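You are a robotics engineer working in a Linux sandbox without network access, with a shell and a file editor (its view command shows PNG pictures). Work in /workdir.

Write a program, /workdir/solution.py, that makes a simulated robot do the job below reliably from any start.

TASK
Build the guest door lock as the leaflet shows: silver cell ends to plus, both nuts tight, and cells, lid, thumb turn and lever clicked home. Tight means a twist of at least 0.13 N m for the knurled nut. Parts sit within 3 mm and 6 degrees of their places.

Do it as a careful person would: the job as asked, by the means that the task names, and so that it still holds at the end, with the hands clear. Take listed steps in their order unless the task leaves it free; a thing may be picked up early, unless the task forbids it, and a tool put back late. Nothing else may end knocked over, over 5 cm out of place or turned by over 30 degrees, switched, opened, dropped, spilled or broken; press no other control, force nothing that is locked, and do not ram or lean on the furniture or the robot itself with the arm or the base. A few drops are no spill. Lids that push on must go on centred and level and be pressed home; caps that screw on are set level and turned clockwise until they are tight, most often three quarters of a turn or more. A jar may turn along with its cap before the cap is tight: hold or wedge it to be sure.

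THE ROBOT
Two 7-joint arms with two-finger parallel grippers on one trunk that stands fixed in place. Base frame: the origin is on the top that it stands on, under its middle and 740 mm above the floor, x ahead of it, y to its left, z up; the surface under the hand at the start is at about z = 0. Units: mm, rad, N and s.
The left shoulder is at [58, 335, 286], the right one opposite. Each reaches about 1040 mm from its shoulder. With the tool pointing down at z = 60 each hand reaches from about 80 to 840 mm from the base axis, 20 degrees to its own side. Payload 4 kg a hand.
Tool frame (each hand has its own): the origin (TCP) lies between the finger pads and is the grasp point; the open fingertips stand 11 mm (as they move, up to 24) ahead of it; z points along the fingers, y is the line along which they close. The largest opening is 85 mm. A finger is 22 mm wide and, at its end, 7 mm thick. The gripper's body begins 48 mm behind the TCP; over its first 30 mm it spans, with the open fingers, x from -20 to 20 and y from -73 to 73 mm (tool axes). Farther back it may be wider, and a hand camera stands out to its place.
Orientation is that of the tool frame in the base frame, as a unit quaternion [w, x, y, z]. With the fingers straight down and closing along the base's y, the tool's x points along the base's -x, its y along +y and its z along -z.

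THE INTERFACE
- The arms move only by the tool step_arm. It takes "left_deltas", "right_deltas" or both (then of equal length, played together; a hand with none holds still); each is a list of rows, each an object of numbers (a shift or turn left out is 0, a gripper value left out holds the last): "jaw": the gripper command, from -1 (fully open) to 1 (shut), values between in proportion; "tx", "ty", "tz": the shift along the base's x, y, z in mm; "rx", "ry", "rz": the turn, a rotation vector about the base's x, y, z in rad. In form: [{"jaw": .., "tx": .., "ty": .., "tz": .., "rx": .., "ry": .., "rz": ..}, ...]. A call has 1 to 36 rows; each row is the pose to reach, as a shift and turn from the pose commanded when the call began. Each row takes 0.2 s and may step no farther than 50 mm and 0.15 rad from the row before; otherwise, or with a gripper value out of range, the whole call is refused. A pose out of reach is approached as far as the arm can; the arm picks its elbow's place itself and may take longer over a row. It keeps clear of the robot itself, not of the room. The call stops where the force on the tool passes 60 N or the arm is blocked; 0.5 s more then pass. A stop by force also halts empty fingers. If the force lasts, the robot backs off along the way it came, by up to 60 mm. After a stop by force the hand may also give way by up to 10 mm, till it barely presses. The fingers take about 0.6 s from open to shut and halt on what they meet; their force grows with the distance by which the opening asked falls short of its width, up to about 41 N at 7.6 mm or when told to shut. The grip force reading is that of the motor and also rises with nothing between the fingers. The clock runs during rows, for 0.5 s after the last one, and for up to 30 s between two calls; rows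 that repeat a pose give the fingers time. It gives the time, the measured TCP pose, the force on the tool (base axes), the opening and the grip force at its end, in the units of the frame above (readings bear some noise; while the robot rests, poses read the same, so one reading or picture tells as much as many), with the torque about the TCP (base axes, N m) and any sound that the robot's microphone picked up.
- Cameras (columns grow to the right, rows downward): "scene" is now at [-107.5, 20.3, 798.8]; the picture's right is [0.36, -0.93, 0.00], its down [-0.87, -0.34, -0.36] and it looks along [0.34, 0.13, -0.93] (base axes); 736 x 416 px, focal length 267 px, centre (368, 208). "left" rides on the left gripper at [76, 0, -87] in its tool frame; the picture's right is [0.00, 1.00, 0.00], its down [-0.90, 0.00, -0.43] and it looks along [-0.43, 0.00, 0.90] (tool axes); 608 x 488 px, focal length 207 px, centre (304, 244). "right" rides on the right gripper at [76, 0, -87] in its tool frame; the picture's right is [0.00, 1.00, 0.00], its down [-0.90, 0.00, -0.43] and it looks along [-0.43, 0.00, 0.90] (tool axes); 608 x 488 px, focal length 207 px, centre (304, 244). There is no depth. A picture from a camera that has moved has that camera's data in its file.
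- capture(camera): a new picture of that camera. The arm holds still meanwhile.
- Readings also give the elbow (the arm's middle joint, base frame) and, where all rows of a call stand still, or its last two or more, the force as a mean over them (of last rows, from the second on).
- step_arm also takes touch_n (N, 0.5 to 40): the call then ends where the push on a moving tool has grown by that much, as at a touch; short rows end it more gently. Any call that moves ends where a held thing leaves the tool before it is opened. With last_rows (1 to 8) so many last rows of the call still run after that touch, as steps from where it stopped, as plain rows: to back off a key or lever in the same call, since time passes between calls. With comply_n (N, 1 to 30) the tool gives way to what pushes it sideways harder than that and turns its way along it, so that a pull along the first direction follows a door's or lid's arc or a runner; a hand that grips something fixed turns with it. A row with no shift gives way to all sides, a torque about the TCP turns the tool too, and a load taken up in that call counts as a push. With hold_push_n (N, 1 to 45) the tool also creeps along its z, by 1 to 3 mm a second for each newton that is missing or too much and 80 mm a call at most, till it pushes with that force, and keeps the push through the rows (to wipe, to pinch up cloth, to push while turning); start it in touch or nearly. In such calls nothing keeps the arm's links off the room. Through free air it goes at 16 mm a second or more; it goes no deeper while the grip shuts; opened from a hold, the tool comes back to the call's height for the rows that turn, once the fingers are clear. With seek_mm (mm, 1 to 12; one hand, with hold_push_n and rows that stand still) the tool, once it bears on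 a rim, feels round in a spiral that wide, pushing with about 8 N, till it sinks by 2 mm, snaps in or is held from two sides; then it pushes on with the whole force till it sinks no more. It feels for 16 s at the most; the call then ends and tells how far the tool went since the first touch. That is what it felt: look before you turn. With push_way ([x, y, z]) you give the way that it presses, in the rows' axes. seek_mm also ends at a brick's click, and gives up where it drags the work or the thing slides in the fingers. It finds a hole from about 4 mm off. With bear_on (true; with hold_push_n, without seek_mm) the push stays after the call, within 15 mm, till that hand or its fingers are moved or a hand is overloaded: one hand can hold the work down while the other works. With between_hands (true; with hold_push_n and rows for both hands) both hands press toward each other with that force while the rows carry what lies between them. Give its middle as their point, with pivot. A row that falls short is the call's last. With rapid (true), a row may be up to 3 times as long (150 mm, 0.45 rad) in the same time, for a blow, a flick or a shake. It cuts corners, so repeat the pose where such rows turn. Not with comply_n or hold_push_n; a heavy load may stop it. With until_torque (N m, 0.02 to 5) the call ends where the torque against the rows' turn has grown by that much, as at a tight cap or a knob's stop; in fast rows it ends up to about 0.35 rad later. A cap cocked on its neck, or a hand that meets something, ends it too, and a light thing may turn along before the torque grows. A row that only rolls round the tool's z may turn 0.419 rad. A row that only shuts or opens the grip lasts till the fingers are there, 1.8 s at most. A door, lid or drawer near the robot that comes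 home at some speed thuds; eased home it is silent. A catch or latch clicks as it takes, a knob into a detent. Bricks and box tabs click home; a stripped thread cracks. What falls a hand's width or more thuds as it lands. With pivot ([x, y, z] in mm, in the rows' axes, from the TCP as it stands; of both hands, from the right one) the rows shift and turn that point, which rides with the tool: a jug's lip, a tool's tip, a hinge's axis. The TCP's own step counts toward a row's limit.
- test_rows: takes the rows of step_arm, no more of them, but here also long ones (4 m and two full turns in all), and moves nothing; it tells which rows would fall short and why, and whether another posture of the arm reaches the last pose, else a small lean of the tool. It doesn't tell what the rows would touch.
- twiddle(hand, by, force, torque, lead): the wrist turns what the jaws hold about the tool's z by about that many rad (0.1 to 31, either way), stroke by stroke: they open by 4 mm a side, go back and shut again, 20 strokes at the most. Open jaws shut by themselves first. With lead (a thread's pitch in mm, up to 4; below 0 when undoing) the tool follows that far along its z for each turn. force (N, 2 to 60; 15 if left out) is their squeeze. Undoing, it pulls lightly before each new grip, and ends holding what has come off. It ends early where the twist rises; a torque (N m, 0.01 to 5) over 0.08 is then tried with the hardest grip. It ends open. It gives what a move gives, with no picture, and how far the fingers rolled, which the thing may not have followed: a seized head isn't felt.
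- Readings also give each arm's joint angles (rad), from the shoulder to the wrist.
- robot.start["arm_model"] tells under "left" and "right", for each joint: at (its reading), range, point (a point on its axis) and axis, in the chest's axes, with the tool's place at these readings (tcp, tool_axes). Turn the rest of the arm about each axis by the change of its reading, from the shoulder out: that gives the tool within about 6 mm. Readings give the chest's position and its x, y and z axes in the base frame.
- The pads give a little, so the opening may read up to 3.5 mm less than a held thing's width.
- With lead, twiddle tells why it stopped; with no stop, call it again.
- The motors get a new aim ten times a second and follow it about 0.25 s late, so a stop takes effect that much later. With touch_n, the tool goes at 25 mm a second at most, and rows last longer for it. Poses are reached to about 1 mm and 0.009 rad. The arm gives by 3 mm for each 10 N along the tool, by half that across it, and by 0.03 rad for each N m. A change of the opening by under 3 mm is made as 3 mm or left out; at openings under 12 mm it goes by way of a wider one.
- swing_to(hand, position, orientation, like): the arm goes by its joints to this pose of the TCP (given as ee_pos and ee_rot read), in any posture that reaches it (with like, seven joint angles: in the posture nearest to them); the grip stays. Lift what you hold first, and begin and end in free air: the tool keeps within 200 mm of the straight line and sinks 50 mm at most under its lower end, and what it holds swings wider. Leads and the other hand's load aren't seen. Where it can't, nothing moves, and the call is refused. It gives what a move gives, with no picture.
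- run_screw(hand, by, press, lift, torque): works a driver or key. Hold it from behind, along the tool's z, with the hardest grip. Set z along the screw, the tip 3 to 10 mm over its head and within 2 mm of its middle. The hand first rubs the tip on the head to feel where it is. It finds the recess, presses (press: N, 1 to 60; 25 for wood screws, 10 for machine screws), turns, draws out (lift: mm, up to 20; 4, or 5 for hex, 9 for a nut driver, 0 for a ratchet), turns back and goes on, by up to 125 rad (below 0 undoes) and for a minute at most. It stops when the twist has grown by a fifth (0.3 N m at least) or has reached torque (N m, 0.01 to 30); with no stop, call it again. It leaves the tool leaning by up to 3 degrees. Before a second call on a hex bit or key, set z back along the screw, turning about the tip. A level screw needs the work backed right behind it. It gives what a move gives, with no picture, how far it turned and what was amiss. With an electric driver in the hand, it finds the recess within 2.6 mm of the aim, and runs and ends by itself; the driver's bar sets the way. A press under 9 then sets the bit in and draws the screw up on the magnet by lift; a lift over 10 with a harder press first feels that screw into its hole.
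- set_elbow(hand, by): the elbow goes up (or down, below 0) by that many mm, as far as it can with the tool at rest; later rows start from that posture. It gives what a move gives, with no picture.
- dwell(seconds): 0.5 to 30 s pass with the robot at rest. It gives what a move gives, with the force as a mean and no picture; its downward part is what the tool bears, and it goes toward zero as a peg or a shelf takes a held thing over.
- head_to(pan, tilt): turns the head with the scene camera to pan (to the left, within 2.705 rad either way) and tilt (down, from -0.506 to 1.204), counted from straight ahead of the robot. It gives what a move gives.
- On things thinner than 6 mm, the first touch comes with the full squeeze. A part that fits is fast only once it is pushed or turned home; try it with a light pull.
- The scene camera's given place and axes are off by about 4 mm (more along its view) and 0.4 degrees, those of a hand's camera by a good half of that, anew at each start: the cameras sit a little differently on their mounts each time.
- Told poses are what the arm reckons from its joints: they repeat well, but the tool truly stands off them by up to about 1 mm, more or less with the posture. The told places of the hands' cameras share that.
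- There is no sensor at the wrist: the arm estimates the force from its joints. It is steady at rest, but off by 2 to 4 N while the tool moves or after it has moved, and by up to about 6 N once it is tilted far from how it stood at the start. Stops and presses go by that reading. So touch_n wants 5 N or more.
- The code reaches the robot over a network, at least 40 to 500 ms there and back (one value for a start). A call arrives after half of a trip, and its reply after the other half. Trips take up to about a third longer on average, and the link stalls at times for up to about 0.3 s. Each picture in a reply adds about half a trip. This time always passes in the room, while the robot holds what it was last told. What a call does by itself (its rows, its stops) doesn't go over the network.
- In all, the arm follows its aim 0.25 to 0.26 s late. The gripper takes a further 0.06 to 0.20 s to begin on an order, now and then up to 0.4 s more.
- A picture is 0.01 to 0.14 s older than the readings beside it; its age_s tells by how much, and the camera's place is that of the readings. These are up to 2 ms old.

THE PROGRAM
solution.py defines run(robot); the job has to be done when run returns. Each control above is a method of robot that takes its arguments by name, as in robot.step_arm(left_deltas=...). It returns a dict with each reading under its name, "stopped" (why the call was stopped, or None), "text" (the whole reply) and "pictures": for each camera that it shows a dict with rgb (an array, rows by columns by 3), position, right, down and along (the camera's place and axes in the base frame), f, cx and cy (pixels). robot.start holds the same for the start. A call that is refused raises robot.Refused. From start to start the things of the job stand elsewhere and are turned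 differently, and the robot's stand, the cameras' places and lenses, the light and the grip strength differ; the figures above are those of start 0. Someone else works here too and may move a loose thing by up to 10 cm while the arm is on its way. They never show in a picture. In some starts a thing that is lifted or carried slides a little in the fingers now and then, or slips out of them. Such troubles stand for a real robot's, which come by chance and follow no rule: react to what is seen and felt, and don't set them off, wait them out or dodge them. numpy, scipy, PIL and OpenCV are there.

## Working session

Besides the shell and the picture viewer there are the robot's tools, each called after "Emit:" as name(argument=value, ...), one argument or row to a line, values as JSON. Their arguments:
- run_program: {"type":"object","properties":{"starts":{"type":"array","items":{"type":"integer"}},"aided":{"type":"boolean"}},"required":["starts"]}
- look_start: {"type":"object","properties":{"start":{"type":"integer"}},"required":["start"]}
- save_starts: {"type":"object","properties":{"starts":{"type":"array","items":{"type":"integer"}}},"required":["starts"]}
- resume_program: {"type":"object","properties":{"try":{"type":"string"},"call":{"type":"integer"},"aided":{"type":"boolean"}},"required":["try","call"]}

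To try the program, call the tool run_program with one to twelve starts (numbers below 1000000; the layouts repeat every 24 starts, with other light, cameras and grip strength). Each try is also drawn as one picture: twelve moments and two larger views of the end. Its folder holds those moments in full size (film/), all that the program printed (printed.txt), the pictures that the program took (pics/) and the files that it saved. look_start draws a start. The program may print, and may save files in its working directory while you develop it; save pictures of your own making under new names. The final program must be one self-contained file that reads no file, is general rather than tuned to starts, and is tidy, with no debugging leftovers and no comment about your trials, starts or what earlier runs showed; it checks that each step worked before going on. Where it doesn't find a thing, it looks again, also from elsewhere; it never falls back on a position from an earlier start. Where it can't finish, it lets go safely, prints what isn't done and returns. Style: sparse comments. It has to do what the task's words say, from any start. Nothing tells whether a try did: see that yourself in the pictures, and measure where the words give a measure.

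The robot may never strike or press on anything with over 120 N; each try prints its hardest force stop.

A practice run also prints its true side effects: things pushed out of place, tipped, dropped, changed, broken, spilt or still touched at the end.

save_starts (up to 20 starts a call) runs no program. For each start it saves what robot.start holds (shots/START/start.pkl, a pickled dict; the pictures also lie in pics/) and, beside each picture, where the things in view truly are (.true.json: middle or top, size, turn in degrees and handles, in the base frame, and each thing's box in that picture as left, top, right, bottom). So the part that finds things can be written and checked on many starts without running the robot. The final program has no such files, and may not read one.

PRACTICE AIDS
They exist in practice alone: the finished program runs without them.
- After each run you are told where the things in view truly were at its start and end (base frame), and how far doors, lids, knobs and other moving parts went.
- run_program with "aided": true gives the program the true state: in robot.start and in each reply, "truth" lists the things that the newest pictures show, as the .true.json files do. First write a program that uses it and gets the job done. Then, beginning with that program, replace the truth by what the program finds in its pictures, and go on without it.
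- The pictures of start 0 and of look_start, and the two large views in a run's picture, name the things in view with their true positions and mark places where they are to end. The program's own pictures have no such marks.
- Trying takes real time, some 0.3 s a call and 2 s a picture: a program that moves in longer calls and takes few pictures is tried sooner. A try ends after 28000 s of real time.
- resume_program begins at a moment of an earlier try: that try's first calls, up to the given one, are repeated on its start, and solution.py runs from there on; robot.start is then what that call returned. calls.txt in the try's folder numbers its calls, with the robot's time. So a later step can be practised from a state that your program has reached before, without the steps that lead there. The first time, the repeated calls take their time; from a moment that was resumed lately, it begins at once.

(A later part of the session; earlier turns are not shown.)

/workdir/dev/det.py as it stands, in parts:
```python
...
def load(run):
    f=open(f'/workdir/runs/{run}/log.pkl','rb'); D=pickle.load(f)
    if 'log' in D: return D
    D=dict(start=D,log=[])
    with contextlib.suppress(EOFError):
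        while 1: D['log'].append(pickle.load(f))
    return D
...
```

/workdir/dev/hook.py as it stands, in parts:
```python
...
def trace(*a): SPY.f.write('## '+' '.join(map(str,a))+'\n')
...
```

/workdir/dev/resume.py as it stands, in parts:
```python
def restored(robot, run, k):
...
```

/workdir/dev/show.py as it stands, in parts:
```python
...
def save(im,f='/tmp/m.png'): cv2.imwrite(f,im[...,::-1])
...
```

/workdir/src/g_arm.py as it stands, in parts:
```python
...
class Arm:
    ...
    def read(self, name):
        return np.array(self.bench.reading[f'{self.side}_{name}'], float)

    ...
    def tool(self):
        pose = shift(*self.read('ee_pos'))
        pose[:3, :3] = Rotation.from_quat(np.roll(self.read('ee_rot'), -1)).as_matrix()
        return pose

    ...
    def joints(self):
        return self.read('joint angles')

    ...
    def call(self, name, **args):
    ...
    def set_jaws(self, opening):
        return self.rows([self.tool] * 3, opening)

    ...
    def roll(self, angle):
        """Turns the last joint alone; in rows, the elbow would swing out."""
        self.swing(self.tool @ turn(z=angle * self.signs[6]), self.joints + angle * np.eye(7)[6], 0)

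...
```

```bash
cd /workdir; awk '/seated/{l=NR} /look all over nut/{f=1} f' runs/029_start264/trace.txt | grep -E '^##' | grep -v joints | cut -c1-190 | head -48; echo =====; awk '/plan nut detour/{f=1} f' runs/029_start265/trace.txt | grep -vE 'swing|joints|set_e' | cut -c1-230 | grep -E '^##|twidd|touch' | head -70
```

```text
## look all over nut
## look near [ 274.39 -150.01    6.6 ]
##   found nut [ 273.46 -148.91    6.68] up [-0. -0.  1.] [0.69 0.75 0.04] 
##   closer nut [ 273.72 -148.95    6.62] up [ 0. -0.  1.] [0.53 0.63 0.03] 
## plan nut direct left 4.6 lean 0.00 0.00 31.6 [ 273.72 -152.95   30.02] [298.49  35.93 116.12] 
##   confirm nut 0.52 [0.15 0.39 0.02] [ 0.23  0.34  0.   -0.  ] [1.0, 0.52] 
## plan nut detour left 36.2 lean 0.00 0.00 27.6 [341.76 -92.3   88.54] [162.5  -20.7   29.21] 
##   confirm nut -0.15 [-0.51  0.26  0.1 ] [ 0.51  0.3  -0.29  0.  ] [1.09] 
## plan nut detour left 42.8 lean 0.26 0.26 20.6 [ 280.48 -159.66   28.94] [175.24 -24.3   29.61] 
##   confirm nut 0.35 [0.06 0.33 0.02] [-4.09 -2.36 -3.95 -0.  ] [0.47, -0.85] 
## nut: it is not where it was
## look near [ 274.15 -152.92    8.43]
##   found nut [ 274.   -149.15    6.68] up [-0. -0.  1.] [0.62 0.61 0.04] 
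##   closer nut [ 273.57 -149.24    6.66] up [-0. -0.  1.] [0.52 0.59 0.03] 
## plan nut direct left 4.5 lean 0.00 0.00 31.6 [ 273.56 -153.24   30.06] [298.49  35.93 116.12] 
##   confirm nut 0.61 [0.2  0.45 0.03] [-0.11  0.11  0.01  0.  ] [1.03, 0.61] 
## plan nut detour left 36.2 lean 0.00 0.00 27.6 [341.83 -93.17  88.54] [162.5  -20.7   29.21] 
##   confirm nut -0.2 [-0.49  0.25  0.11] [ 0.26  0.16 -0.81  0.  ] [1.11, 0.25] 
## plan nut drag left 20.0 lean 0.00 0.00 0 [ 277.74 -157.88   41.26] [ 275.15 -202.81   41.26] 
##   confirm nut 0.45 [0.2  0.34 0.01] [ 0.01  3.28 -2.83 -0.  ] [0.89, 0.67] 
## plan nut detour left 13.1 lean 0.52 0.52 24.6 [347.81 -98.8   87.8 ] [457.53 -22.47  28.83] 
##   confirm nut 0.34 [-0.13  0.35  0.08] [-0.02 -0.83 13.35  0.  ] [1.06, 0.59] 
## plan nut direct left 4.3 lean 0.00 0.00 31.6 [ 274.22 -152.51   30.06] [298.49  35.93 116.12] 
##   confirm nut 0.59 [0.26 0.36 0.02] [-0.22  0.51  0.01  0.  ] [1.06, 0.56] 
## plan nut detour left 36.2 lean 0.00 0.00 27.6 [341.77 -93.14  88.54] [162.5  -20.7   29.21] 
##   confirm nut -0.18 [-0.45  0.25  0.11] [ 0.27  0.16 -0.61  0.  ] [1.1, 0.37] 
## plan nut drag left 20.0 lean 0.00 0.00 0 [ 278.07 -158.3    41.26] [ 280.51 -203.24   41.26] 
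##   confirm nut 0.36 [0.12 0.33 0.01] [ 0.    3.66 -2.39 -0.  ] [0.91, 0.66] 
## plan nut detour left 13.2 lean 0.26 0.79 24.6 [348.63 -99.02  87.8 ] [447.5  -17.62  27.28] 
##   confirm nut 0.46 [-0.05  0.35  0.05] [ 0.01 -3.23 11.32  0.  ] [1.16, 0.75] 
## plan nut direct left 4.3 lean 0.00 0.00 31.6 [ 274.04 -152.67   30.04] [298.49  35.93 116.12] 
##   confirm nut 0.64 [0.25 0.42 0.03] [-0.54  0.13  0.    0.  ] [0.74, 0.63] 
##   at [-0.41 -0.59  0.04 -0.    0.   -0.  ]
##   in hand [-0.03  0.07  0.23  0.01 -0.02 -0.01] [0.8, 0.8] 
##   heights [5.86 5.76] [ 0.17 -0.27] [1.5 0.3 1.5]
##   nut True the twist at the wrist rose to the torque asked for 38.291999999999994
## plan lid direct right 2.5 lean 0.00 0.00 70 [ 307.19 -367.07   25.36] [294.98 -42.47  85.93] 
##   confirm lid 1.8 [0.94 0.86 0.  ] [-0.4   0.34  0.71 -0.  ] [1.81] 
##   at [ 0.52 -0.26 -0.22 -0.    0.    0.  ]
##   in hand [ 0.07 -0.12  0.47 -0.07  0.15 -0.06] [0.69, 0.69] 
##   heights [1.33 1.33] [-0.06  0.87] [-0.6 -0.4  3.2]
##   seated [ 0.09  0.3   1.14  0.09 -0.07  0.05] support 0.58 
##   click 30 0.3 ['heard: snap']
## plan thumb turn direct right 1.0 lean 0.00 0.00 26.2 [ 369.56 -204.69   32.5 ] [295.07 106.93 118.7 ] 
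##   confirm thumb turn 1.68 [0.93 0.77 0.01] [-0.78  1.18 -0.03 -0.  ] [1.69] 
##   at [-0.05  0.53 -0.03  0.01  0.    0.  ]
##   in hand [-0.28 -0.16 -0.25 -0.09 -0.03 -0.05] [0.39, 0.5] 
##   heights [2. 2.] [-0.37  0.97] [ 0.1 -0.2  3.5]
=====
## plan nut detour left 12.0 lean 0.52 0.26 31.6 [ 140.83 -299.14   28.98] [162.5  -29.96  32.75] 
##   confirm nut 1.3 [0.77 0.53 0.  ] [ 0.6   0.35 -0.01  0.  ] [1.3] 
376 t1159.2 step_ l {'touch_n': 9} p[139.5, -299.2, 33.4] F[1.9, -0.1, -1.2] w31.5 g0.1 ey-33.0 
377 t1160.1 step_ l {'touch_n': 9} p[139.8, -299.4, 28.9] F[1.6, 0.4, -0.4] w31.5 g0.0 ey-34.0 
##   at [-0.35 -0.08  0.27 -0.   -0.   -0.  ]
382 t1175.8 step_ l {'touch_n': 7} p[162.1, -30.1, 32.3] F[1.5, -0.1, 2.1] w16.3 g25.7 ey46.0 
## look near [162.5  -27.95   6.65]
##   found nut [161.71 -28.18   6.65] up [-0. -0.  1.] [0.85 0.55 0.01] 
##   closer nut [162.16 -28.49   6.73] up [ 0. -0.  1.] [0.84 0.55 0.02] 
## plan nut direct left 1.1 lean 0.00 0.00 31.6 [162.16 -28.49  27.14] [294.45 -65.82 112.93] 
##   confirm nut 1.24 [0.7  0.58 0.04] [ 0.1  -0.19 -0.01 -0.  ] [1.24] 
406 t1260.6 step_ l {'touch_n': 9} p[162.4, -28.2, 26.3] F[0.2, 0.4, 0.2] w31.5 g0.1 ey92.2 
##   at [ 0.16 -0.19  0.83 -0.   -0.    0.01]
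##   in hand [-0.25 -0.07  0.61  0.01 -0.04  0.  ] [0.65, 0.65] 
415 t1275.0 step_ l {'touch_n': 7} p[294.1, -66.3, 118.0] F[1.2, -1.7, 0.8] w17.7 g26.7 ey137.0 stopped in row 6 (left hand): TOUCH
416 t1276.5 step_ l {'touch_n': 12} p[294.4, -66.1, 116.9] F[1.4, -2.5, -1.3] w17.7 g26.0 ey137.1 stopped in row 4 (left hand): TOUCH
##   heights [5.41 4.31] [ 0.58 -0.15] [ 1.4 -2.5 -1.3]
417 t1299.8 twidd l {'by': 5.2, 'force': 20, 'torque': 0.2, 'lead': 0.8} p[294.2, -65.9, 117.9] F[0.2, -1.0, 2.5] w2.3 g25.3 ey168.0 fingers rolled: 4.712 | strokes: 2 | stopped: the grip shut on nothing
##   nut False the grip shut on nothing 4.712
##   seated [-0.2  -0.06  5.01 -0.    0.01 -0.  ] support 0.02 
## nut: it is not at its seat
## look near [294.65 -65.76  97.54]
## look all over nut
## look near [294.65 -65.76  97.54]
## look all over nut
## look near [294.65 -65.76  97.54]
## look all over nut
## look near [294.65 -65.76  97.54]
##   found nut [283.27 -85.22  88.43] up [ 1. -0.  0.] [0.33 0.37 0.08] 
##   closer nut [282.71 -87.33  88.02] up [ 0.08 -0.51  0.86] [0.3  0.58 0.08] 
## plan nut direct right 2.0 lean 0.54 0.00 31.6 [281.59 -80.37 107.58] [296.45 -69.29 112.93] 
##   confirm nut 1.06 [0.47 0.69 0.1 ] [ 0.27 -0.06  0.15  0.05] [0.89, 0.29] 
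573 t1754.2 step_ r {'touch_n': 9} p[280.9, -80.9, 107.3] F[1.2, -0.8, 2.3] w31.3 g0.0 ey-104.3 
##   at [-0.49 -0.14  0.6   0.    0.   -0.  ]
##   in hand [-0.22 -0.08 -0.22 -0.02  0.02 -0.01] [0.61, 0.61] 
580 t1766.3 step_ r {'touch_n': 7} p[297.1, -69.6, 119.7] F[0.5, -0.3, 1.1] w16.8 g26.0 ey-231.1 stopped in row 5 (right hand): TOUCH
581 t1767.6 step_ r {'touch_n': 12} p[297.0, -69.6, 119.5] F[0.3, -0.3, 0.6] w16.8 g25.8 ey-231.1 stopped in row 3 (right hand): TOUCH
##   heights [6.82 6.62] [-0.62 -0.06] [ 0.3 -0.3  0.6]
587 t1785.7 twidd r {'by': 5.2, 'force': 20, 'torque': 0.2, 'lead': 0.8} p[295.1, -66.0, 118.3] F[0.9, -0.3, 1.2] w26.0 g0.0 ey-56.8 fingers rolled: 5.201 | strokes: 2
589 t1816.6 twidd r {'by': 5.2, 'force': 20, 'torque': 0.2, 'lead': 0.8} p[294.9, -66.1, 117.8] F[0.2, 0.7, 1.3] w26.0 g0.0 ey-138.1 fingers rolled: 5.201 | strokes: 3
591 t1849.2 twidd r {'by': 5.2, 'force': 20, 'torque': 0.2, 'lead': 0.8} p[294.9, -65.4, 117.4] F[1.2, 0.5, -0.2] w26.0 g0.1 ey-167.9 fingers rolled: 5.201 | strokes: 3
593 t1873.0 twidd r {'by': 5.2, 'force': 20, 'torque': 0.2, 'lead': 0.8} p[294.6, -66.0, 116.5] F[1.6, 0.4, 1.1] w26.0 g0.0 ey-84.0 fingers rolled: 5.201 | strokes: 3
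595 t1904.5 twidd r {'by': 5.2, 'force': 20, 'torque': 0.2, 'lead': 0.8} p[295.1, -66.0, 116.1] F[1.1, -1.1, -0.3] w26.0 g0.1 ey-131.9 fingers rolled: 5.201 | strokes: 3
597 t1937.0 twidd r {'by': 5.2, 'force': 20, 'torque': 0.2, 'lead': 0.8} p[295.3, -65.9, 115.5] F[1.0, 0.2, -0.2] w26.0 g0.1 ey-163.0 fingers rolled: 5.201 | strokes: 3
599 t1960.4 twidd r {'by': 5.2, 'force': 20, 'torque': 0.2, 'lead': 0.8} p[294.6, -65.9, 114.9] F[0.8, -1.0, 0.5] w26.0 g0.0 ey-100.1 fingers rolled: 5.201 | strokes: 3
601 t1985.0 twidd r {'by': 5.2, 'force': 20, 'torque': 0.2, 'lead': 0.8} p[295.1, -66.3, 114.9] F[1.2, 0.5, 1.1] w26.0 g0.0 ey-160.2 fingers rolled: 1.274 | strokes: 3 | stopped: the twist at the wrist rose to the torque asked for
##   nut True the twist at the wrist rose to the torque asked for 37.681
## plan lid direct right 1.1 lean 0.00 0.00 70 [ 257.46 -542.49   25.36] [ 294.44 -142.22   85.74] 
##   confirm lid 1.8 [0.97 0.83 0.  ] [-0.49 -0.29 -0.    0.  ] [1.79] 
609 t2005.6 step_ r {'touch_n': 9} p[257.9, -541.7, 25.1] F[2.3, 0.6, 0.2] w69.9 g0.0 ey-499.1 
##   at [-1.07 -0.41  0.26  0.    0.   -0.  ]
##   in hand [-0.57 -0.14  0.54 -0.13  0.01  0.03] [0.6, 0.6] 
617 t2029.1 step_ r {'touch_n': 8} p[294.8, -143.0, 98.7] F[1.5, -1.3, 0.2] w55.9 g25.6 ey-243.1 
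618 t2031.0 step_ r {'touch_n': 7} p[294.9, -141.9, 87.4] F[0.7, 1.1, 1.6] w55.9 g25.5 ey-234.9 stopped in row 6 (right hand): TOUCH
619 t2032.4 step_ r {'touch_n': 12} p[295.1, -141.2, 86.4] F[0.1, 1.6, -2.0] w55.9 g25.9 ey-235.0 heard: snap | stopped in row 3 (right hand): TOUCH
##   heights [1.09 0.09] [-0.05  1.33] [ 0.1  1.6 -2. ]
## plan thumb turn direct right 1.2 lean 0.00 0.00 26.2 [ 418.58 -184.85   32.14] [294.46   7.18 118.51] 
##   confirm thumb turn 1.4 [0.83 0.59 0.01] [-2.8   0.78  0.    0.01] [1.4] 
627 t2053.0 step_ r {'touch_n': 9} p[421.4, -186.4, 32.1] F[0.4, -1.1, 0.2] w26.0 g0.1 ey-241.9 
##   at [ 0.34 -0.08  0.04  0.    0.   -0.  ]
##   in hand [-0.08 -0.4  -0.23 -0.11 -0.02 -0.17] [0.34, 0.35] 
635 t2072.6 step_ r {'touch_n': 7} p[295.1, 8.4, 120.2] F[0.1, -1.0, 2.0] w12.0 g25.9 ey-176.0 stopped in row 8 (right hand): TOUCH
636 t2074.1 step_ r {'touch_n': 12} p[295.2, 8.6, 120.2] F[0.7, -0.8, 2.6] w12.0 g25.8 ey-176.0 stopped in row 4 (right hand): TOUCH
##   heights [2.01 2.01] [-0.15  1.26] [ 0.7 -0.8  2.6]
##   seated [-0.08  0.21  0.45 -0.17  2.   -0.15] support 0.56 
647 t2090.4 step_ r {'touch_n': 30} p[294.5, 7.6, 133.1] F[-0.8, -0.4, 2.4] w0.0 g16.1 ey-186.0 heard: snap | stopped in row 10 (right hand): TOUCH
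##   click 30 0.8 ['heard: snap']
## plan lever handover left 6.5 lean 0.03 0.26 26.5 [494.26  79.92  27.14] [317.93  51.17 141.52] 
##   confirm lever 1.56 [0.93 0.63 0.01] [-0.01  0.09 -0.32 -0.  ] [1.24] 
655 t2110.8 step_ l {'touch_n': 9} p[495.3, 79.4, 27.7] F[1.4, 0.9, -0.5] w26.5 g0.1 ey195.2 
```

```bash
cd /workdir; for r in runs/02[459]_*; do grep -B1 -A1 -E '##   heights' $r/trace.txt | grep -B2 twidd | grep -vE '^--' | awk -v r=${r#runs/} '/heights/{h=$0; getline; print r, substr(h,14), $3,$4, $13,$14,$15,$19,$20, $23,$24,$25,$26,$27,$28,$29,$30,$31,$32,$33,$34}'; done | sed 's/fingers rolled://; s/strokes://' | cut -c1-170; grep -B9 -A3 'shut on nothing' runs/025_start37/trace.txt | cut -c1-200 | head -14; sed -n '/^407 /,/^419 /p' runs/029_start265/trace.txt | cut -c1-200
```

```text
024_start13 [6.18 6.08] [ 0.04 -0.86] [-1.4 -0.2  1.6] twidd r p[245.3, 240.3, 118.9] w25.7 g0.1 rolled: 5.201 |  3       
024_start13 [4.96 4.96] [-0.14 -0.01] [-1.5 -1.4  0.9] twidd l p[244.5, 83.7, 118.6] w27.1 g0.0 rolled: 5.201 |  2       
024_start14 [4.89 4.79] [-0.31 -0.39] [1.6 0.4 1.3] twidd r p[244.9, -160.3, 117.9] w26.0 g0.0 rolled: 5.201 |  3       
024_start14 [4.79 4.79] [-0.36 -0.4 ] [0.3 1.3 0.6] twidd l p[244.8, -316.5, 117.7] w27.9 g0.0 rolled: 5.201 |  3       
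024_start15 [4.77 4.77] [ 0.09 -0.06] [ 0.3  0.8 -1. ] twidd r p[294.2, 90.1, 119.5] w26.0 g0.1 rolled: 5.201 |  4       
024_start15 [5.31 5.31] [ 0.07 -0.48] [-0.8  0.6 -2.2] twidd r p[293.9, -66.7, 117.9] w27.2 g0.0 rolled: 5.201 |  2       
024_start16 [5.28 4.18] [0.01 0.09] [ 0.2  1.7 -4.6] twidd r p[294.8, 89.5, 117.5] w26.6 g0.0 rolled: 5.201 |  3       
024_start16 [4.84 3.74] [-0.37 -0.23] [-0.8 -0.6 -1.6] twidd l p[295.0, -66.6, 118.7] w28.1 g0.0 rolled: 5.201 |  2       
024_start17 [5.87 5.87] [ 0.49 -0.56] [ 1.7 -1.5 -0.9] twidd r p[295.0, -9.6, 118.2] w26.8 g0.0 rolled: 5.201 |  4       
024_start18 [5.36 5.36] [-0.1 -0.6] [ 0.9 -1.5  1.8] twidd r p[294.6, -9.7, 118.5] w27.7 g0.1 rolled: 5.201 |  4       
024_start18 [5.24 4.44] [-0.11 -0.04] [ 0.8  1.5 -1.4] twidd r p[295.4, -166.7, 117.1] w25.6 g0.2 rolled: 5.201 |  3       
024_start19 [5.48 3.48] [0.01 0.69] [ 0.7  2.1 -2.4] twidd r p[295.0, -10.7, 116.4] w26.0 g0.1 rolled: 5.201 |  3       
024_start19 [5.34 4.64] [-0.29  0.23] [-0.5  1.2  0.4] twidd r p[295.2, -166.4, 118.8] w26.0 g0.1 rolled: 5.201 |  3       
024_start20 [5.07 4.07] [0.1  0.04] [-1.6 -0.1 -0.7] twidd r p[294.7, -210.0, 118.5] w26.7 g0.0 rolled: 5.201 |  3       
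024_start20 [5.03 5.03] [-0.08 -0.03] [-1.1 -0.2  1.7] twidd r p[295.0, -366.2, 118.5] w28.0 g0.0 rolled: 5.201 |  3       
024_start21 [5.52 5.42] [-0.09 -0.4 ] [-0.4  0.6 -0.1] twidd r p[244.2, 139.4, 117.0] w26.0 g0.1 rolled: 5.201 |  3       
024_start22 [6.02 5.92] [ 0.07 -0.47] [-1.1 -1.   1.2] twidd r p[294.9, -110.1, 118.1] w26.0 g0.1 rolled: 5.201 |  3       
024_start23 [5.16 4.86] [-0.36 -0.01] [0.6 2.7 1.7] twidd r p[294.8, 89.7, 117.9] w26.0 g0.1 rolled: 5.201 |  4       
024_start23 [5.26 5.26] [-0.46  0.05] [0.3 2.6 2.5] twidd r p[294.8, -66.1, 117.9] w26.0 g0.0 rolled: 5.201 |  3       
025_start36 [5.87 5.47] [-0.39  0.65] [ 0.5 -0.2  3.7] twidd r p[295.4, 189.8, 117.6] w25.7 g0.1 rolled: 5.201 |  3       
025_start37 [5.92 5.52] [-0.1  -0.18] [-1.7  0.7  2.2] twidd r p[244.6, 240.0, 117.7] w27.5 g0.0 rolled: 5.201 |  3       
025_start37 [5.84 4.34] [ 0.43 -0.77] [ 1.1 -0.6 -2.1] twidd l p[242.8, 85.0, 119.6] w0.0 g24.0 rolled: 2.094 |  2 | stopped: the grip shut on nothing
025_start38 [5.68 5.58] [ 0.17 -0.56] [ 0.8 -0.1  2.6] twidd r p[244.5, -160.4, 118.3] w25.8 g0.0 rolled: 5.201 |  3       
025_start38 [5.31 5.31] [-0.14 -0.2 ] [ 0.  -0.1  3.1] twidd l p[245.1, -316.9, 117.9] w27.7 g0.1 rolled: 5.201 |  3       
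025_start39 [5.82 5.82] [-0.28 -0.68] [ 0.5 -0.3  2.3] twidd r p[294.5, 89.9, 118.2] w26.1 g0.1 rolled: 5.201 |  4       
025_start39 [5.3 4.9] [ 0.56 -0.35] [0.9 0.9 0.4] twidd r p[295.7, -65.6, 118.1] w26.1 g0.0 rolled: 5.201 |  2       
025_start40 [5.68 5.68] [0.16 0.05] [-2.7  0.8  0.1] twidd r p[294.8, 90.6, 118.6] w26.7 g0.1 rolled: 5.201 |  3       
025_start40 [4.01 4.01] [-0.48 -0.52] [-1.3 -0.5  0.5] twidd l p[296.8, -67.7, 117.2] w27.9 g0.0 rolled: 5.201 |  2       
025_start41 [5.81 5.61] [-0.21 -0.12] [-0.5  0.3  1.5] twidd r p[294.3, -10.0, 118.8] w26.8 g0.1 rolled: 5.201 |  4       
025_start42 [6.04 4.64] [-0.21  0.02] [-2.2  0.6 -2.3] twidd r p[294.5, -10.7, 116.9] w27.2 g0.0 rolled: 5.201 |  4       
025_start42 [5.66 4.36] [-0.19  0.32] [-1.5  0.8 -1. ] twidd r p[295.1, -166.9, 116.6] w26.0 g0.1 rolled: 5.201 |  3       
025_start43 [5.69 5.69] [ 0.03 -0.6 ] [ 0.3 -0.2  1. ] twidd r p[295.0, -10.1, 117.7] w27.6 g0.1 rolled: 5.201 |  3       
025_start43 [5.17 5.07] [-0.21 -0.16] [ 0.  -0.9  0.3] twidd r p[294.8, -166.1, 118.7] w26.0 g0.1 rolled: 5.201 |  3       
025_start44 [5.3 5.3] [ 0.08 -0.46] [-0.6 -0.3  1.3] twidd r p[294.0, -209.4, 118.5] w26.7 g0.1 rolled: 5.201 |  3       
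025_start44 [6.13 6.13] [-0.04  0.07] [0.2 0.1 1.3] twidd r p[295.0, -365.9, 118.4] w26.7 g0.1 rolled: 5.201 |  3       
025_start45 [5.19 5.19] [ 0.13 -0.52] [1.5 2.7 0.9] twidd r p[245.2, 139.8, 118.2] w25.6 g0.1 rolled: 5.201 |  3       
025_start45 [5.49 5.39] [-0.22 -0.24] [4.  2.2 0.7] twidd r p[245.2, -15.9, 118.2] w28.0 g0.0 rolled: 5.201 |  3       
025_start46 [5.13 5.13] [-0.27  0.07] [ 1.5 -0.4 -0.2] twidd r p[293.3, -110.9, 117.1] w25.6 g0.1 rolled: 5.201 |  3       
025_start46 [5.57 5.57] [0.33 0.18] [ 0.4 -0.9 -0.2] twidd r p[293.3, -266.0, 118.2] w27.6 g0.2 rolled: 5.201 |  3       
025_start47 [5.25 5.25] [-0.45 -0.17] [-3.1 -0.5  1.6] twidd r p[294.4, 89.5, 117.4] w26.0 g0.0 rolled: 5.201 |  4       
025_start47 [5.77 5.67] [ 0.02 -0.5 ] [-1.8  0.6  1.6] twidd r p[294.9, -66.5, 118.8] w26.8 g0.1 rolled: 5.201 |  3       
029_start264 [5.92 5.82] [-0.13 -0.12] [ 0.  -0.5  1.9] twidd r p[294.8, 189.5, 118.8] w26.0 g0.1 rolled: 5.201 |  3       
029_start265 [6.19 5.39] [-0.23 -0.2 ] [ 0.5  0.4 -1.3] twidd r p[294.7, 90.2, 116.9] w28.1 g0.0 rolled: 5.201 |  3       
029_start265 [5.41 4.31] [ 0.58 -0.15] [ 1.4 -2.5 -1.3] twidd l p[294.2, -65.9, 117.9] w2.3 g25.3 rolled: 4.712 |  2 | stopped: the grip shut on nothing
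029_start266 [5.98 5.88] [ 0.28 -0.59] [-1.3  0.6  0.7] twidd r p[292.6, -208.4, 117.4] w26.0 g0.2 rolled: 5.201 |  2       
029_start266 [5.45 5.15] [-0.26 -0.18] [-1.8  0.1 -2.8] twidd r p[294.5, -365.2, 118.9] w26.0 g0.1 rolled: 5.201 |  2       
029_start267 [5.23 5.23] [-0.01 -0.18] [0.8 1.  0.4] twidd r p[294.8, 89.6, 117.5] w25.5 g0.0 rolled: 5.201 |  3       
029_start267 [6.06 6.06] [-0.07 -0.23] [0.4 1.8 0.4] twidd r p[294.2, -66.7, 118.3] w26.9 g0.0 rolled: 5.201 |  2       
029_start268 [5.73 5.73] [-0.18 -0.55] [-0.4  0.3  0.7] twidd r p[245.3, 139.7, 117.7] w27.9 g0.1 rolled: 5.201 |  3       
029_start269 [5.48 5.28] [ 0.17 -0.35] [-0.1  0.4  1.4] twidd r p[244.8, -60.2, 117.7] w26.1 g0.1 rolled: 5.201 |  3       
029_start269 [5.97 5.77] [-0.12 -0.6 ] [-0.6 -0.1  1.2] twidd r p[245.0, -216.2, 118.6] w27.7 g0.0 rolled: 5.201 |  2       
029_start270 [5.39 5.39] [-0.04 -0.67] [ 1.  -2.  -1.3] twidd r p[295.0, -110.2, 117.9] w25.6 g0.0 rolled: 5.201 |  2       
029_start271 [4.94 4.94] [-0.36 -0.45] [1.8 1.8 1.3] twidd l p[245.4, 39.7, 117.9] w27.5 g0.0 rolled: 5.201 |  3       
029_start273 [4.76 3.86] [ 0.09 -0.36] [-1.1 -3.1 -1.5] twidd r p[295.1, -10.3, 116.2] w25.8 g0.0 rolled: 5.201 |  3       
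029_start273 [5.7 5.7] [-0.12 -0.6 ] [-0.6 -1.4 -1. ] twidd r p[294.7, -166.2, 118.8] w25.8 g0.0 rolled: 5.201 |  2       
029_start274 [6.12 6.12] [0.1  0.03] [ 0.2  0.2 -0.4] twidd r p[294.2, -209.6, 118.1] w26.0 g0.1 rolled: 5.201 |  2       
029_start274 [5.59 5.59] [ 0.18 -0.1 ] [ 0.7  0.6 -0.1] twidd r p[295.1, -366.2, 118.6] w27.6 g0.0 rolled: 5.201 |  2       
029_start275 [5.14 3.94] [-0.23 -0.47] [ 3.2  1.1 -3.5] twidd r p[294.4, -109.5, 119.2] w27.2 g0.0 rolled: 5.201 |  2       
##   at [ 0.21  0.04 -0.17  0.    0.   -0.01]
376 t1126.6 step_ l  p[337.6, -242.0, 27.2] F[-1.9, 1.3, -0.3] w16.8 g29.6 ey-2.1 
377 t1132.7 step_ l  p[244.6, 84.2, 136.7] F[1.0, 1.8, -0.1] w16.8 g29.6 ey236.0 
378 capture left #64
##   in hand [-0.61 -0.06 -0.37  0.    0.    0.  ] [0.56, 0.49] 
379 t1134.7 step_ l  p[244.6, 84.4, 125.6] F[0.6, 0.8, 0.8] w16.8 g29.8 ey229.2 
380 t1136.2 step_ l {'touch_n': 7} p[244.3, 83.9, 118.9] F[-0.8, -0.2, 1.1] w16.8 g30.0 ey224.1 stopped in row 4 (left hand): TOUCH
381 t1137.5 step_ l {'touch_n': 12} p[244.7, 83.8, 117.4] F[1.1, -0.6, -2.1] w16.8 g29.6 ey223.0 stopped in row 3 (left hand): TOUCH
##   heights [5.84 4.34] [ 0.43 -0.77] [ 1.1 -0.6 -2.1]
382 t1159.5 twidd l {'by': 5.2, 'force': 20, 'torque': 0.2, 'lead': 0.8} p[242.8, 85.0, 119.6] F[-0.5, 1.9, 0.6] w0.0 g24.0 ey292.1 fingers rolled: 2.094 | strokes: 2 | stopped: the grip shut on nothi
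##     joints [ 0.25  0.46 -0.88  2.2   0.54  0.72  0.6 ] [239.2 292.1 665.1] 2.094
##   nut False the grip shut on nothing 2.094
383 t1161.0 step_ l  p[242.8, 85.0, 119.6] F[-0.5, 1.9, 0.6] w29.9 g0.1 ey292.1 
384 t1162.7 step_ l  p[242.8, 84.8, 144.2] F[-0.2, 1.5, 0.6] w29.9 g0.0 ey306.9 
407 t1262.3 step_ l  p[162.3, -28.0, 26.1] F[0.1, 0.7, 0.2] w17.7 g25.9 ey92.2 
408 t1264.9 step_ l  p[227.0, -57.0, 116.8] F[1.2, -0.2, -0.3] w17.7 g25.9 ey145.1 
409 t1267.3 swing l  p[227.0, -57.3, 117.0] F[1.1, -1.1, 0.6] w17.7 g25.7 ey145.1 
410 t1269.7 step_ l  p[294.4, -65.1, 134.6] F[0.8, -1.1, 0.5] w17.7 g25.9 ey144.0 
411 capture left #71
##   in hand [-0.25 -0.07  0.61  0.01 -0.04  0.  ] [0.65, 0.65] 
412 t1271.3 step_ l  p[294.4, -66.6, 125.2] F[0.7, -0.9, -0.1] w17.7 g25.7 ey140.9 
413 t1272.2 step_ l  p[292.6, -65.6, 125.5] F[1.9, -1.7, 0.9] w17.7 g25.6 ey140.0 
414 t1273.2 step_ l  p[294.6, -65.8, 126.4] F[1.4, -1.1, -0.8] w17.7 g25.8 ey142.1 
415 t1275.0 step_ l {'touch_n': 7} p[294.1, -66.3, 118.0] F[1.2, -1.7, 0.8] w17.7 g26.7 ey137.0 stopped in row 6 (left hand): TOUCH
416 t1276.5 step_ l {'touch_n': 12} p[294.4, -66.1, 116.9] F[1.4, -2.5, -1.3] w17.7 g26.0 ey137.1 stopped in row 4 (left hand): TOUCH
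##   heights [5.41 4.31] [ 0.58 -0.15] [ 1.4 -2.5 -1.3]
417 t1299.8 twidd l {'by': 5.2, 'force': 20, 'torque': 0.2, 'lead': 0.8} p[294.2, -65.9, 117.9] F[0.2, -1.0, 2.5] w2.3 g25.3 ey168.0 fingers rolled: 4.712 | strokes: 2 | stopped: the grip shut on noth
##     joints [ 0.77  0.61 -0.41  1.73  0.3   0.85  0.26] [237.  168.  630.9] 4.712
##   nut False the grip shut on nothing 4.712
418 t1301.3 step_ l  p[294.2, -65.9, 117.8] F[0.6, -1.1, 2.4] w29.9 g0.1 ey168.0 
419 t1303.0 step_ l  p[294.1, -65.3, 142.5] F[0.8, 0.4, 0.6] w29.9 g0.1 ey179.1 
```

```bash
cd /workdir; grep -n -E '^ *41[4-8]\b' runs/029_start265/calls.txt | cut -c1-250; cat dev/resume.py; cat dev/build.sh; ls runs/027_start37; grep -vE 'joints' runs/027_start37/trace.txt | head -12 | cut -c1-200
```

```text
414:414 1273.2 s step_arm
415:415 1275.0 s step_arm
416:416 1276.5 s step_arm
417:417 1299.8 s twiddle
418:418 1301.3 s step_arm

def restored(robot, run, k):
    import pickle
    f=open(f'/workdir/runs/{run}/log.pkl','rb'); start=pickle.load(f)
    for _ in range(k+1): l=pickle.load(f)
    j=l['job']; now=robot.start; robot.start=start; b=Job(robot); b.reading=now if 'left_ee_pos' in now else l['last']
    b.door=Thing('door',j['door'])
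    b.fitted,b.loose,b.missing=([Thing(*t) for t in j[n]] for n in('fitted','loose','missing')); b.clutter=j['clutter'].astype(float); b.fixtures=j['fixtures']
    for a,(c,ld,h,p) in zip(b.arms,j['arms']): a.camera.pose,a.load,a.hold,a.parked=c,None if ld is None else b.loose[ld],h,p
    globals()['JOB']=b
    return b
def go_on(job, lost=None):
    try:
        job.recover(lost)
        for step in STEPS[len(job.fitted):]:
            globals()['TAG']=step.kind
            job.do(step)
        print('The lock is built.')
    except Trouble as trouble: print(f'Stopped: {trouble}')
    finally: job.stand_clear()
#!/bin/bash
# build.sh [trial.py] -> dev build ; build.sh final -> clean build
cd /workdir
if [ "$1" = final ]; then cat src/*.py | grep -v '# dbg$' > solution.py; else cat src/*.py "$@" dev/hook.py > solution.py; fi
python3 -m py_compile solution.py && wc -l solution.py
calls.txt
film
film.png
log.pkl
pics
printed.txt
solution.py
trace.txt
## [ 1.01  0.31  0.11  2.23 -0.07  0.6   2.3 ]
1 capture left #0
2 t1147.5 twidd l {'by': 2.094, 'force': 20, 'torque': 0.2, 'lead': 0.8} p[245.2, 84.6, 119.1] F[-0.1, 2.6, 0.8] w26.0 g0.2 ey335.8 fingers rolled: 2.094 | strokes: 2
## [ 0.02  1.05 -1.64  2.2   1.11  1.32  3.05] None ning: 26.0|right_finger_force: 0.0|right_joint angles: [0.269, 0.082, 0.091, 0.845, -0.021, 1.559, -1.585]|right_elbow: [94.9, -326.0, 704.9]|chest 
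3 capture left #1
## [{'name': 'knurled nut', 'centre': [245.0, 240.0, 94.0], 'size': [18.0, 18.0, 14.0], 'yaw': -16.0, 'tilt': 0, 'foot_top_z': [87.0, 101.0]}, {'name': 'knurled nut', 'centre': [245.0, 84.0, 99.0], 's
4 t1158.7 twidd l {'by': 0.3, 'force': 20, 'torque': 0.2, 'lead': 0.8} p[245.1, 83.7, 118.8] F[-1.9, 2.1, 0.4] w25.7 g0.1 ey336.9 fingers rolled: 0.297 | strokes: 1
## [ 0.01  0.89 -1.48  2.2   1.02  1.13  2.42] None ning: 26.0|right_finger_force: 0.1|right_joint angles: [0.269, 0.082, 0.091, 0.845, -0.021, 1.559, -1.585]|right_elbow: [94.9, -326.0, 704.9]|chest 
5 capture left #2
## [{'name': 'knurled nut', 'centre': [245.0, 240.0, 94.0], 'size': [18.0, 18.0, 14.0], 'yaw': -16.0, 'tilt': 0, 'foot_top_z': [87.0, 101.0]}, {'name': 'knurled nut', 'centre': [245.0, 84.0, 99.0], 's
6 t1179.7 twidd l {'by': 2.0, 'force': 20, 'torque': 0.2, 'lead': 0.8} p[245.0, 84.0, 118.4] F[-1.0, 0.6, 0.1] w26.9 g0.1 ey334.9 fingers rolled: 2.007 | strokes: 3
## [ 0.02  0.84 -1.44  2.2   0.99  1.08  2.34] None ning: 26.0|right_finger_force: 0.0|right_joint angles: [0.267, 0.082, 0.091, 0.845, -0.021, 1.559, -1.585]|right_elbow: [94.9, -326.0, 704.9]|chest 
```

```bash
cd /workdir; cat > dev/t6.py <<'EOF'

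def trial(robot):
    job=restored(robot,'029_start265',71); arm=job.arms[0]; arm.load=None
    def nut():
        r=robot.capture(camera='left'); trace([(t['centre'],t['yaw'],t['tilt'],t['foot_top_z']) for t in r['truth'] if t['name']=='knurled nut'], arm.tool[:3,3], arm.joints)
    nut()
    trace(arm.call('twiddle',hand='left',by=5.2,force=20,torque=0.2,lead=0.8)); nut()
EOF
dev/build.sh dev/resume.py dev/t6.py
```

```text
2253 solution.py
```

Emit:
resume_program(
  try="029_start265",
  call=416,
  aided=true,
)

```text
start 265: the program ran to its end; ended at 1300 s after 3 calls; force stops 0; side effects: gl door is still touched; picture: runs/030_start265/film.png
truly, at the start (base frame, mm): spring cassette middle [523.0, 439.0, 7.0], turned 115.0 degrees; lock circuit board middle [365.0, 254.0, 7.0], turned -96.0 degrees; square spindle middle [499.0, 260.0, 41.0], turned -70.0 degrees; brass tailpiece middle [516.0, 213.0, 34.0], turned -70.0 degrees; cell holder middle [244.0, 294.0, 7.0], turned 29.0 degrees; lock cover middle [385.0, -369.0, 13.0], turned 69.0 degrees; lock cell middle [335.0, 475.0, 7.0], turned -3.0 degrees; lock cell middle [322.0, 152.0, 7.0], turned 18.0 degrees; lock cell middle [366.0, 331.0, 7.0], turned 101.0 degrees; knurled nut middle [133.0, -299.0, 7.0], turned 158.0 degrees; knurled nut middle [358.0, -540.0, 7.0], turned 118.0 degrees; battery lid middle [258.0, -543.0, 13.0], turned 111.0 degrees; thumb turn middle [421.0, -187.0, 11.0], turned 164.0 degrees; door lever middle [497.0, 37.0, 11.0], turned 71.0 degrees; cell rest middle [333.0, 433.0, 5.0], turned -109.0 degrees; oil can middle [710.0, 450.0, 93.0], turned -70.0 degrees
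truly, at the end (base frame, mm): spring cassette middle [295.0, 52.0, 72.0], turned 90.0 degrees; square spindle middle [295.0, 52.0, 80.0], turned -90.0 degrees; brass tailpiece middle [295.0, 8.0, 73.0], turned -90.0 degrees; cell holder middle [295.0, -140.0, 72.0], turned -90.0 degrees; lock cover middle [295.0, 13.0, 74.0], turned -90.0 degrees; lock cell middle [306.0, -171.0, 76.0], turned -90.0 degrees; lock cell middle [283.0, -116.0, 76.0], turned -90.0 degrees; lock cell middle [283.0, -171.0, 76.0], turned -90.0 degrees; lock cell middle [306.0, -116.0, 76.0], turned -90.0 degrees; knurled nut middle [252.0, -86.0, 68.0], turned -31.0 degrees; knurled nut middle [295.0, 90.0, 94.0], turned -177.0 degrees; battery lid middle [258.0, -543.0, 13.0], turned 111.0 degrees; thumb turn middle [421.0, -187.0, 11.0], turned 164.0 degrees; door lever middle [497.0, 37.0, 11.0], turned 71.0 degrees; lever rest middle [495.0, -300.0, 20.0], turned 180.0 degrees; spindle block middle [516.0, 213.0, 13.0], turned -70.0 degrees
real 33 s, cpu 2 s, 119 MB
```

```bash
cd /workdir; cut -c1-260 runs/030_start265/trace.txt; ls runs/030_start265/film; cd dev; ./p <<'EOF'
from det import *
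D=load('030_start265'); 
save(np.hstack([cv2.resize(l['pic']['rgb'][200:420,194:414,:3],(600,600),interpolation=cv2.INTER_CUBIC) for l in D['log']]))
EOF
```

```text
1 capture left #0
## [([295.0, -66.0, 99.0], 102.0, 0, [92.0, 106.0]), ([295.0, 90.0, 94.0], -177.0, 0, [87.0, 101.0])] [294.4 -66.  117. ] [ 1.03  0.57  0.    1.74 -0.    0.82 -1.03]
2 t1299.9 twidd l {'by': 5.2, 'force': 20, 'torque': 0.2, 'lead': 0.8} p[294.0, -65.3, 117.5] F[-0.5, -0.9, 0.4] w2.8 g25.9 ey165.9 fingers rolled: 4.712 | strokes: 2 | stopped: the grip shut on nothing
## the grip shut on nothing
3 capture left #1
## [([252.0, -86.0, 68.0], -31.0, 180, [61.0, 75.0]), ([295.0, 90.0, 94.0], -177.0, 0, [87.0, 101.0])] [294.  -65.3 117.5] [ 0.77  0.62 -0.41  1.73  0.31  0.87  0.26]
00_0s.png
01_50s.png
02_86s.png
03_122s.png
04_201s.png
05_286s.png
06_400s.png
07_563s.png
08_813s.png
09_969s.png
10_1146s.png
11_1300s.png
```

View /tmp/m.png

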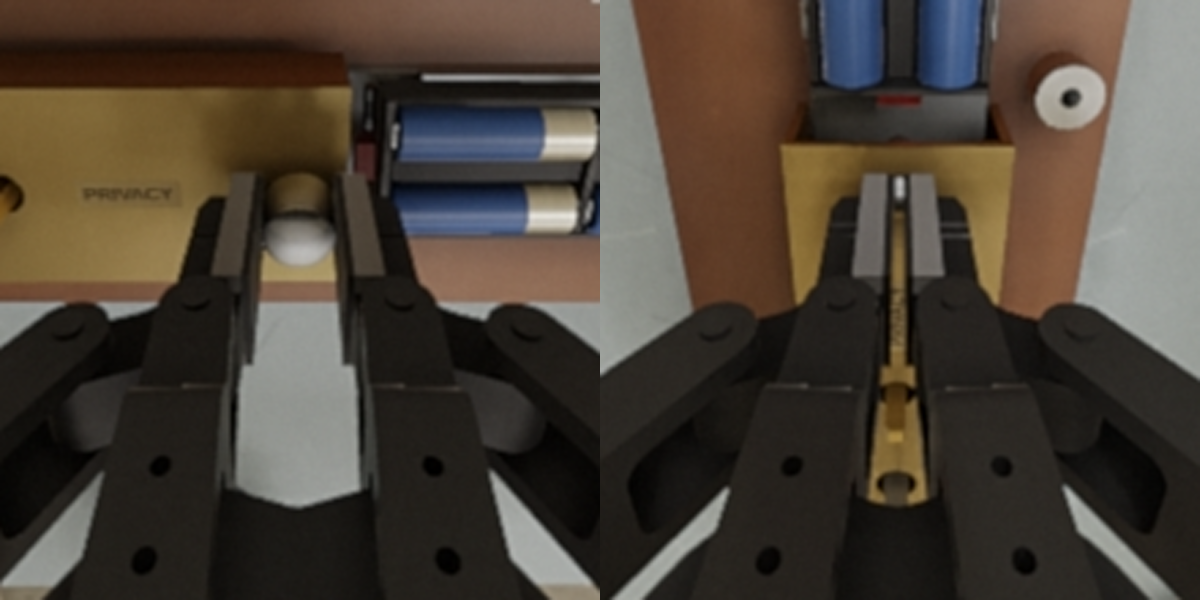

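```bash
cd /workdir; echo 0 > /tmp/variant; cat > dev/t6.py <<'EOF'

def trial(robot):
    V=int(open('/tmp/variant').read()); open('/tmp/variant','w').write(str(V+1))
    job=restored(robot,'029_start265',71); arm=job.arms[0]; arm.load=None
    def nut():
        r=robot.capture(camera='left'); trace([(t['centre'],t['yaw'],t['tilt'],t['foot_top_z']) for t in r['truth'] if t['name']=='knurled nut' and t['centre'][1]<0], arm.tool[:3,3], arm.joints)
    tw=lambda by,**k:(arm.call('twiddle',hand='left',by=by,**dict(dict(force=20,torque=0.2,lead=0.8),**k)),nut())
    if V==0:
        arm.set_jaws(30); nut(); tw(5.2); tw(5.2)
    if V==1:
        for by in (1,1,1,2): tw(by)
    if V==2:
        tw(4.6); tw(2)
    if V==3:
        for k in range(4):
            arm.roll(-np.sign(arm.joints[6] if k==0 else -1)*0+1.0); nut()
        arm.set_jaws(30); nut()
EOF
dev/build.sh dev/resume.py dev/t6.py
```

```text
2263 solution.py
```

Emit:
resume_program(
  try="029_start265",
  call=416,
  aided=true,
)

```text
start 265: the program ran to its end; ended at 1321 s after 6 calls; force stops 0; side effects: none; picture: runs/031_start265/film.png
truly, at the start (base frame, mm): spring cassette middle [523.0, 439.0, 7.0], turned 115.0 degrees; lock circuit board middle [365.0, 254.0, 7.0], turned -96.0 degrees; square spindle middle [499.0, 260.0, 41.0], turned -70.0 degrees; brass tailpiece middle [516.0, 213.0, 34.0], turned -70.0 degrees; cell holder middle [244.0, 294.0, 7.0], turned 29.0 degrees; lock cover middle [385.0, -369.0, 13.0], turned 69.0 degrees; lock cell middle [335.0, 475.0, 7.0], turned -3.0 degrees; lock cell middle [322.0, 152.0, 7.0], turned 18.0 degrees; lock cell middle [366.0, 331.0, 7.0], turned 101.0 degrees; knurled nut middle [133.0, -299.0,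 7.0], turned 158.0 degrees; knurled nut middle [358.0, -540.0, 7.0], turned 118.0 degrees; battery lid middle [258.0, -543.0, 13.0], turned 111.0 degrees; thumb turn middle [421.0, -187.0, 11.0], turned 164.0 degrees; door lever middle [497.0, 37.0, 11.0], turned 71.0 degrees; cell rest middle [333.0, 433.0, 5.0], turned -109.0 degrees; oil can middle [710.0, 450.0, 93.0], turned -70.0 degrees
truly, at the end (base frame, mm): spring cassette middle [295.0, 52.0, 72.0], turned 90.0 degrees; square spindle middle [295.0, 52.0, 80.0], turned -90.0 degrees; brass tailpiece middle [295.0, 8.0, 73.0], turned -90.0 degrees; cell holder middle [295.0, -140.0, 72.0], turned -90.0 degrees; lock cover middle [295.0, 13.0, 74.0], turned -90.0 degrees; lock cell middle [306.0, -171.0, 76.0], turned -90.0 degrees; lock cell middle [283.0, -116.0, 76.0], turned -90.0 degrees; lock cell middle [283.0, -171.0, 76.0], turned -90.0 degrees; lock cell middle [306.0, -116.0, 76.0], turned -90.0 degrees; knurled nut middle [295.0, -66.0, 97.0], turned -123.0 degrees; knurled nut middle [295.0, 90.0, 94.0], turned -177.0 degrees; battery lid middle [258.0, -543.0, 13.0], turned 111.0 degrees; thumb turn middle [421.0, -187.0, 11.0], turned 164.0 degrees; door lever middle [497.0, 37.0, 11.0], turned 71.0 degrees; lever rest middle [495.0, -300.0, 20.0], turned 180.0 degrees; spindle block middle [516.0, 213.0, 13.0], turned -70.0 degrees
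real 62 s, cpu 1 s, 120 MB
```

Emit:
resume_program(
  try="029_start265",
  call=416,
  aided=true,
)

```text
start 265: the program ran to its end; ended at 1312 s after 8 calls; force stops 0; side effects: none; picture: runs/032_start265/film.png
truly, at the start (base frame, mm): spring cassette middle [523.0, 439.0, 7.0], turned 115.0 degrees; lock circuit board middle [365.0, 254.0, 7.0], turned -96.0 degrees; square spindle middle [499.0, 260.0, 41.0], turned -70.0 degrees; brass tailpiece middle [516.0, 213.0, 34.0], turned -70.0 degrees; cell holder middle [244.0, 294.0, 7.0], turned 29.0 degrees; lock cover middle [385.0, -369.0, 13.0], turned 69.0 degrees; lock cell middle [335.0, 475.0, 7.0], turned -3.0 degrees; lock cell middle [322.0, 152.0, 7.0], turned 18.0 degrees; lock cell middle [366.0, 331.0, 7.0], turned 101.0 degrees; knurled nut middle [133.0, -299.0, 7.0], turned 158.0 degrees; knurled nut middle [358.0, -540.0, 7.0], turned 118.0 degrees; battery lid middle [258.0, -543.0, 13.0], turned 111.0 degrees; thumb turn middle [421.0, -187.0, 11.0], turned 164.0 degrees; door lever middle [497.0, 37.0, 11.0], turned 71.0 degrees; cell rest middle [333.0, 433.0, 5.0], turned -109.0 degrees; oil can middle [710.0, 450.0, 93.0], turned -70.0 degrees
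truly, at the end (base frame, mm): spring cassette middle [295.0, 52.0, 72.0], turned 90.0 degrees; square spindle middle [295.0, 52.0, 80.0], turned -90.0 degrees; brass tailpiece middle [295.0, 8.0, 73.0], turned -90.0 degrees; cell holder middle [295.0, -140.0, 72.0], turned -90.0 degrees; lock cover middle [295.0, 13.0, 74.0], turned -90.0 degrees; lock cell middle [306.0, -171.0, 76.0], turned -90.0 degrees; lock cell middle [283.0, -116.0, 76.0], turned -90.0 degrees; lock cell middle [283.0, -171.0, 76.0], turned -90.0 degrees; lock cell middle [306.0, -116.0, 76.0], turned -90.0 degrees; knurled nut middle [295.0, -66.0, 98.0], turned -173.0 degrees; knurled nut middle [295.0, 90.0, 94.0], turned -177.0 degrees; battery lid middle [258.0, -543.0, 13.0], turned 111.0 degrees; thumb turn middle [421.0, -187.0, 11.0], turned 164.0 degrees; door lever middle [497.0, 37.0, 11.0], turned 71.0 degrees; lever rest middle [495.0, -300.0, 20.0], turned 180.0 degrees; spindle block middle [516.0, 213.0, 13.0], turned -70.0 degrees
real 46 s, cpu 2 s, 119 MB
```

Emit:
resume_program(
  try="029_start265",
  call=416,
  aided=true,
)

```text
start 265: the program ran to its end; ended at 1309 s after 4 calls; force stops 0; side effects: none; picture: runs/033_start265/film.png
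truly, at the start (base frame, mm): spring cassette middle [523.0, 439.0, 7.0], turned 115.0 degrees; lock circuit board middle [365.0, 254.0, 7.0], turned -96.0 degrees; square spindle middle [499.0, 260.0, 41.0], turned -70.0 degrees; brass tailpiece middle [516.0, 213.0, 34.0], turned -70.0 degrees; cell holder middle [244.0, 294.0, 7.0], turned 29.0 degrees; lock cover middle [385.0, -369.0, 13.0], turned 69.0 degrees; lock cell middle [335.0, 475.0, 7.0], turned -3.0 degrees; lock cell middle [322.0, 152.0, 7.0], turned 18.0 degrees; lock cell middle [366.0, 331.0, 7.0], turned 101.0 degrees; knurled nut middle [133.0, -299.0, 7.0], turned 158.0 degrees; knurled nut middle [358.0, -540.0, 7.0], turned 118.0 degrees; battery lid middle [258.0, -543.0, 13.0], turned 111.0 degrees; thumb turn middle [421.0, -187.0, 11.0], turned 164.0 degrees; door lever middle [497.0, 37.0, 11.0], turned 71.0 degrees; cell rest middle [333.0, 433.0, 5.0], turned -109.0 degrees; oil can middle [710.0, 450.0, 93.0], turned -70.0 degrees
truly, at the end (base frame, mm): spring cassette middle [295.0, 52.0, 72.0], turned 90.0 degrees; square spindle middle [295.0, 52.0, 80.0], turned -90.0 degrees; brass tailpiece middle [295.0, 8.0, 73.0], turned -90.0 degrees; cell holder middle [295.0, -140.0, 72.0], turned -90.0 degrees; lock cover middle [295.0, 13.0, 74.0], turned -90.0 degrees; lock cell middle [306.0, -171.0, 76.0], turned -90.0 degrees; lock cell middle [283.0, -116.0, 76.0], turned -90.0 degrees; lock cell middle [283.0, -171.0, 76.0], turned -90.0 degrees; lock cell middle [306.0, -116.0, 76.0], turned -90.0 degrees; knurled nut middle [295.0, -66.0, 99.0], turned 94.0 degrees; knurled nut middle [295.0, 90.0, 94.0], turned -177.0 degrees; battery lid middle [258.0, -543.0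, 13.0], turned 111.0 degrees; thumb turn middle [421.0, -187.0, 11.0], turned 164.0 degrees; door lever middle [497.0, 37.0, 11.0], turned 71.0 degrees; lever rest middle [495.0, -300.0, 20.0], turned 180.0 degrees; spindle block middle [516.0, 213.0, 13.0], turned -70.0 degrees
real 44 s, cpu 2 s, 119 MB
```

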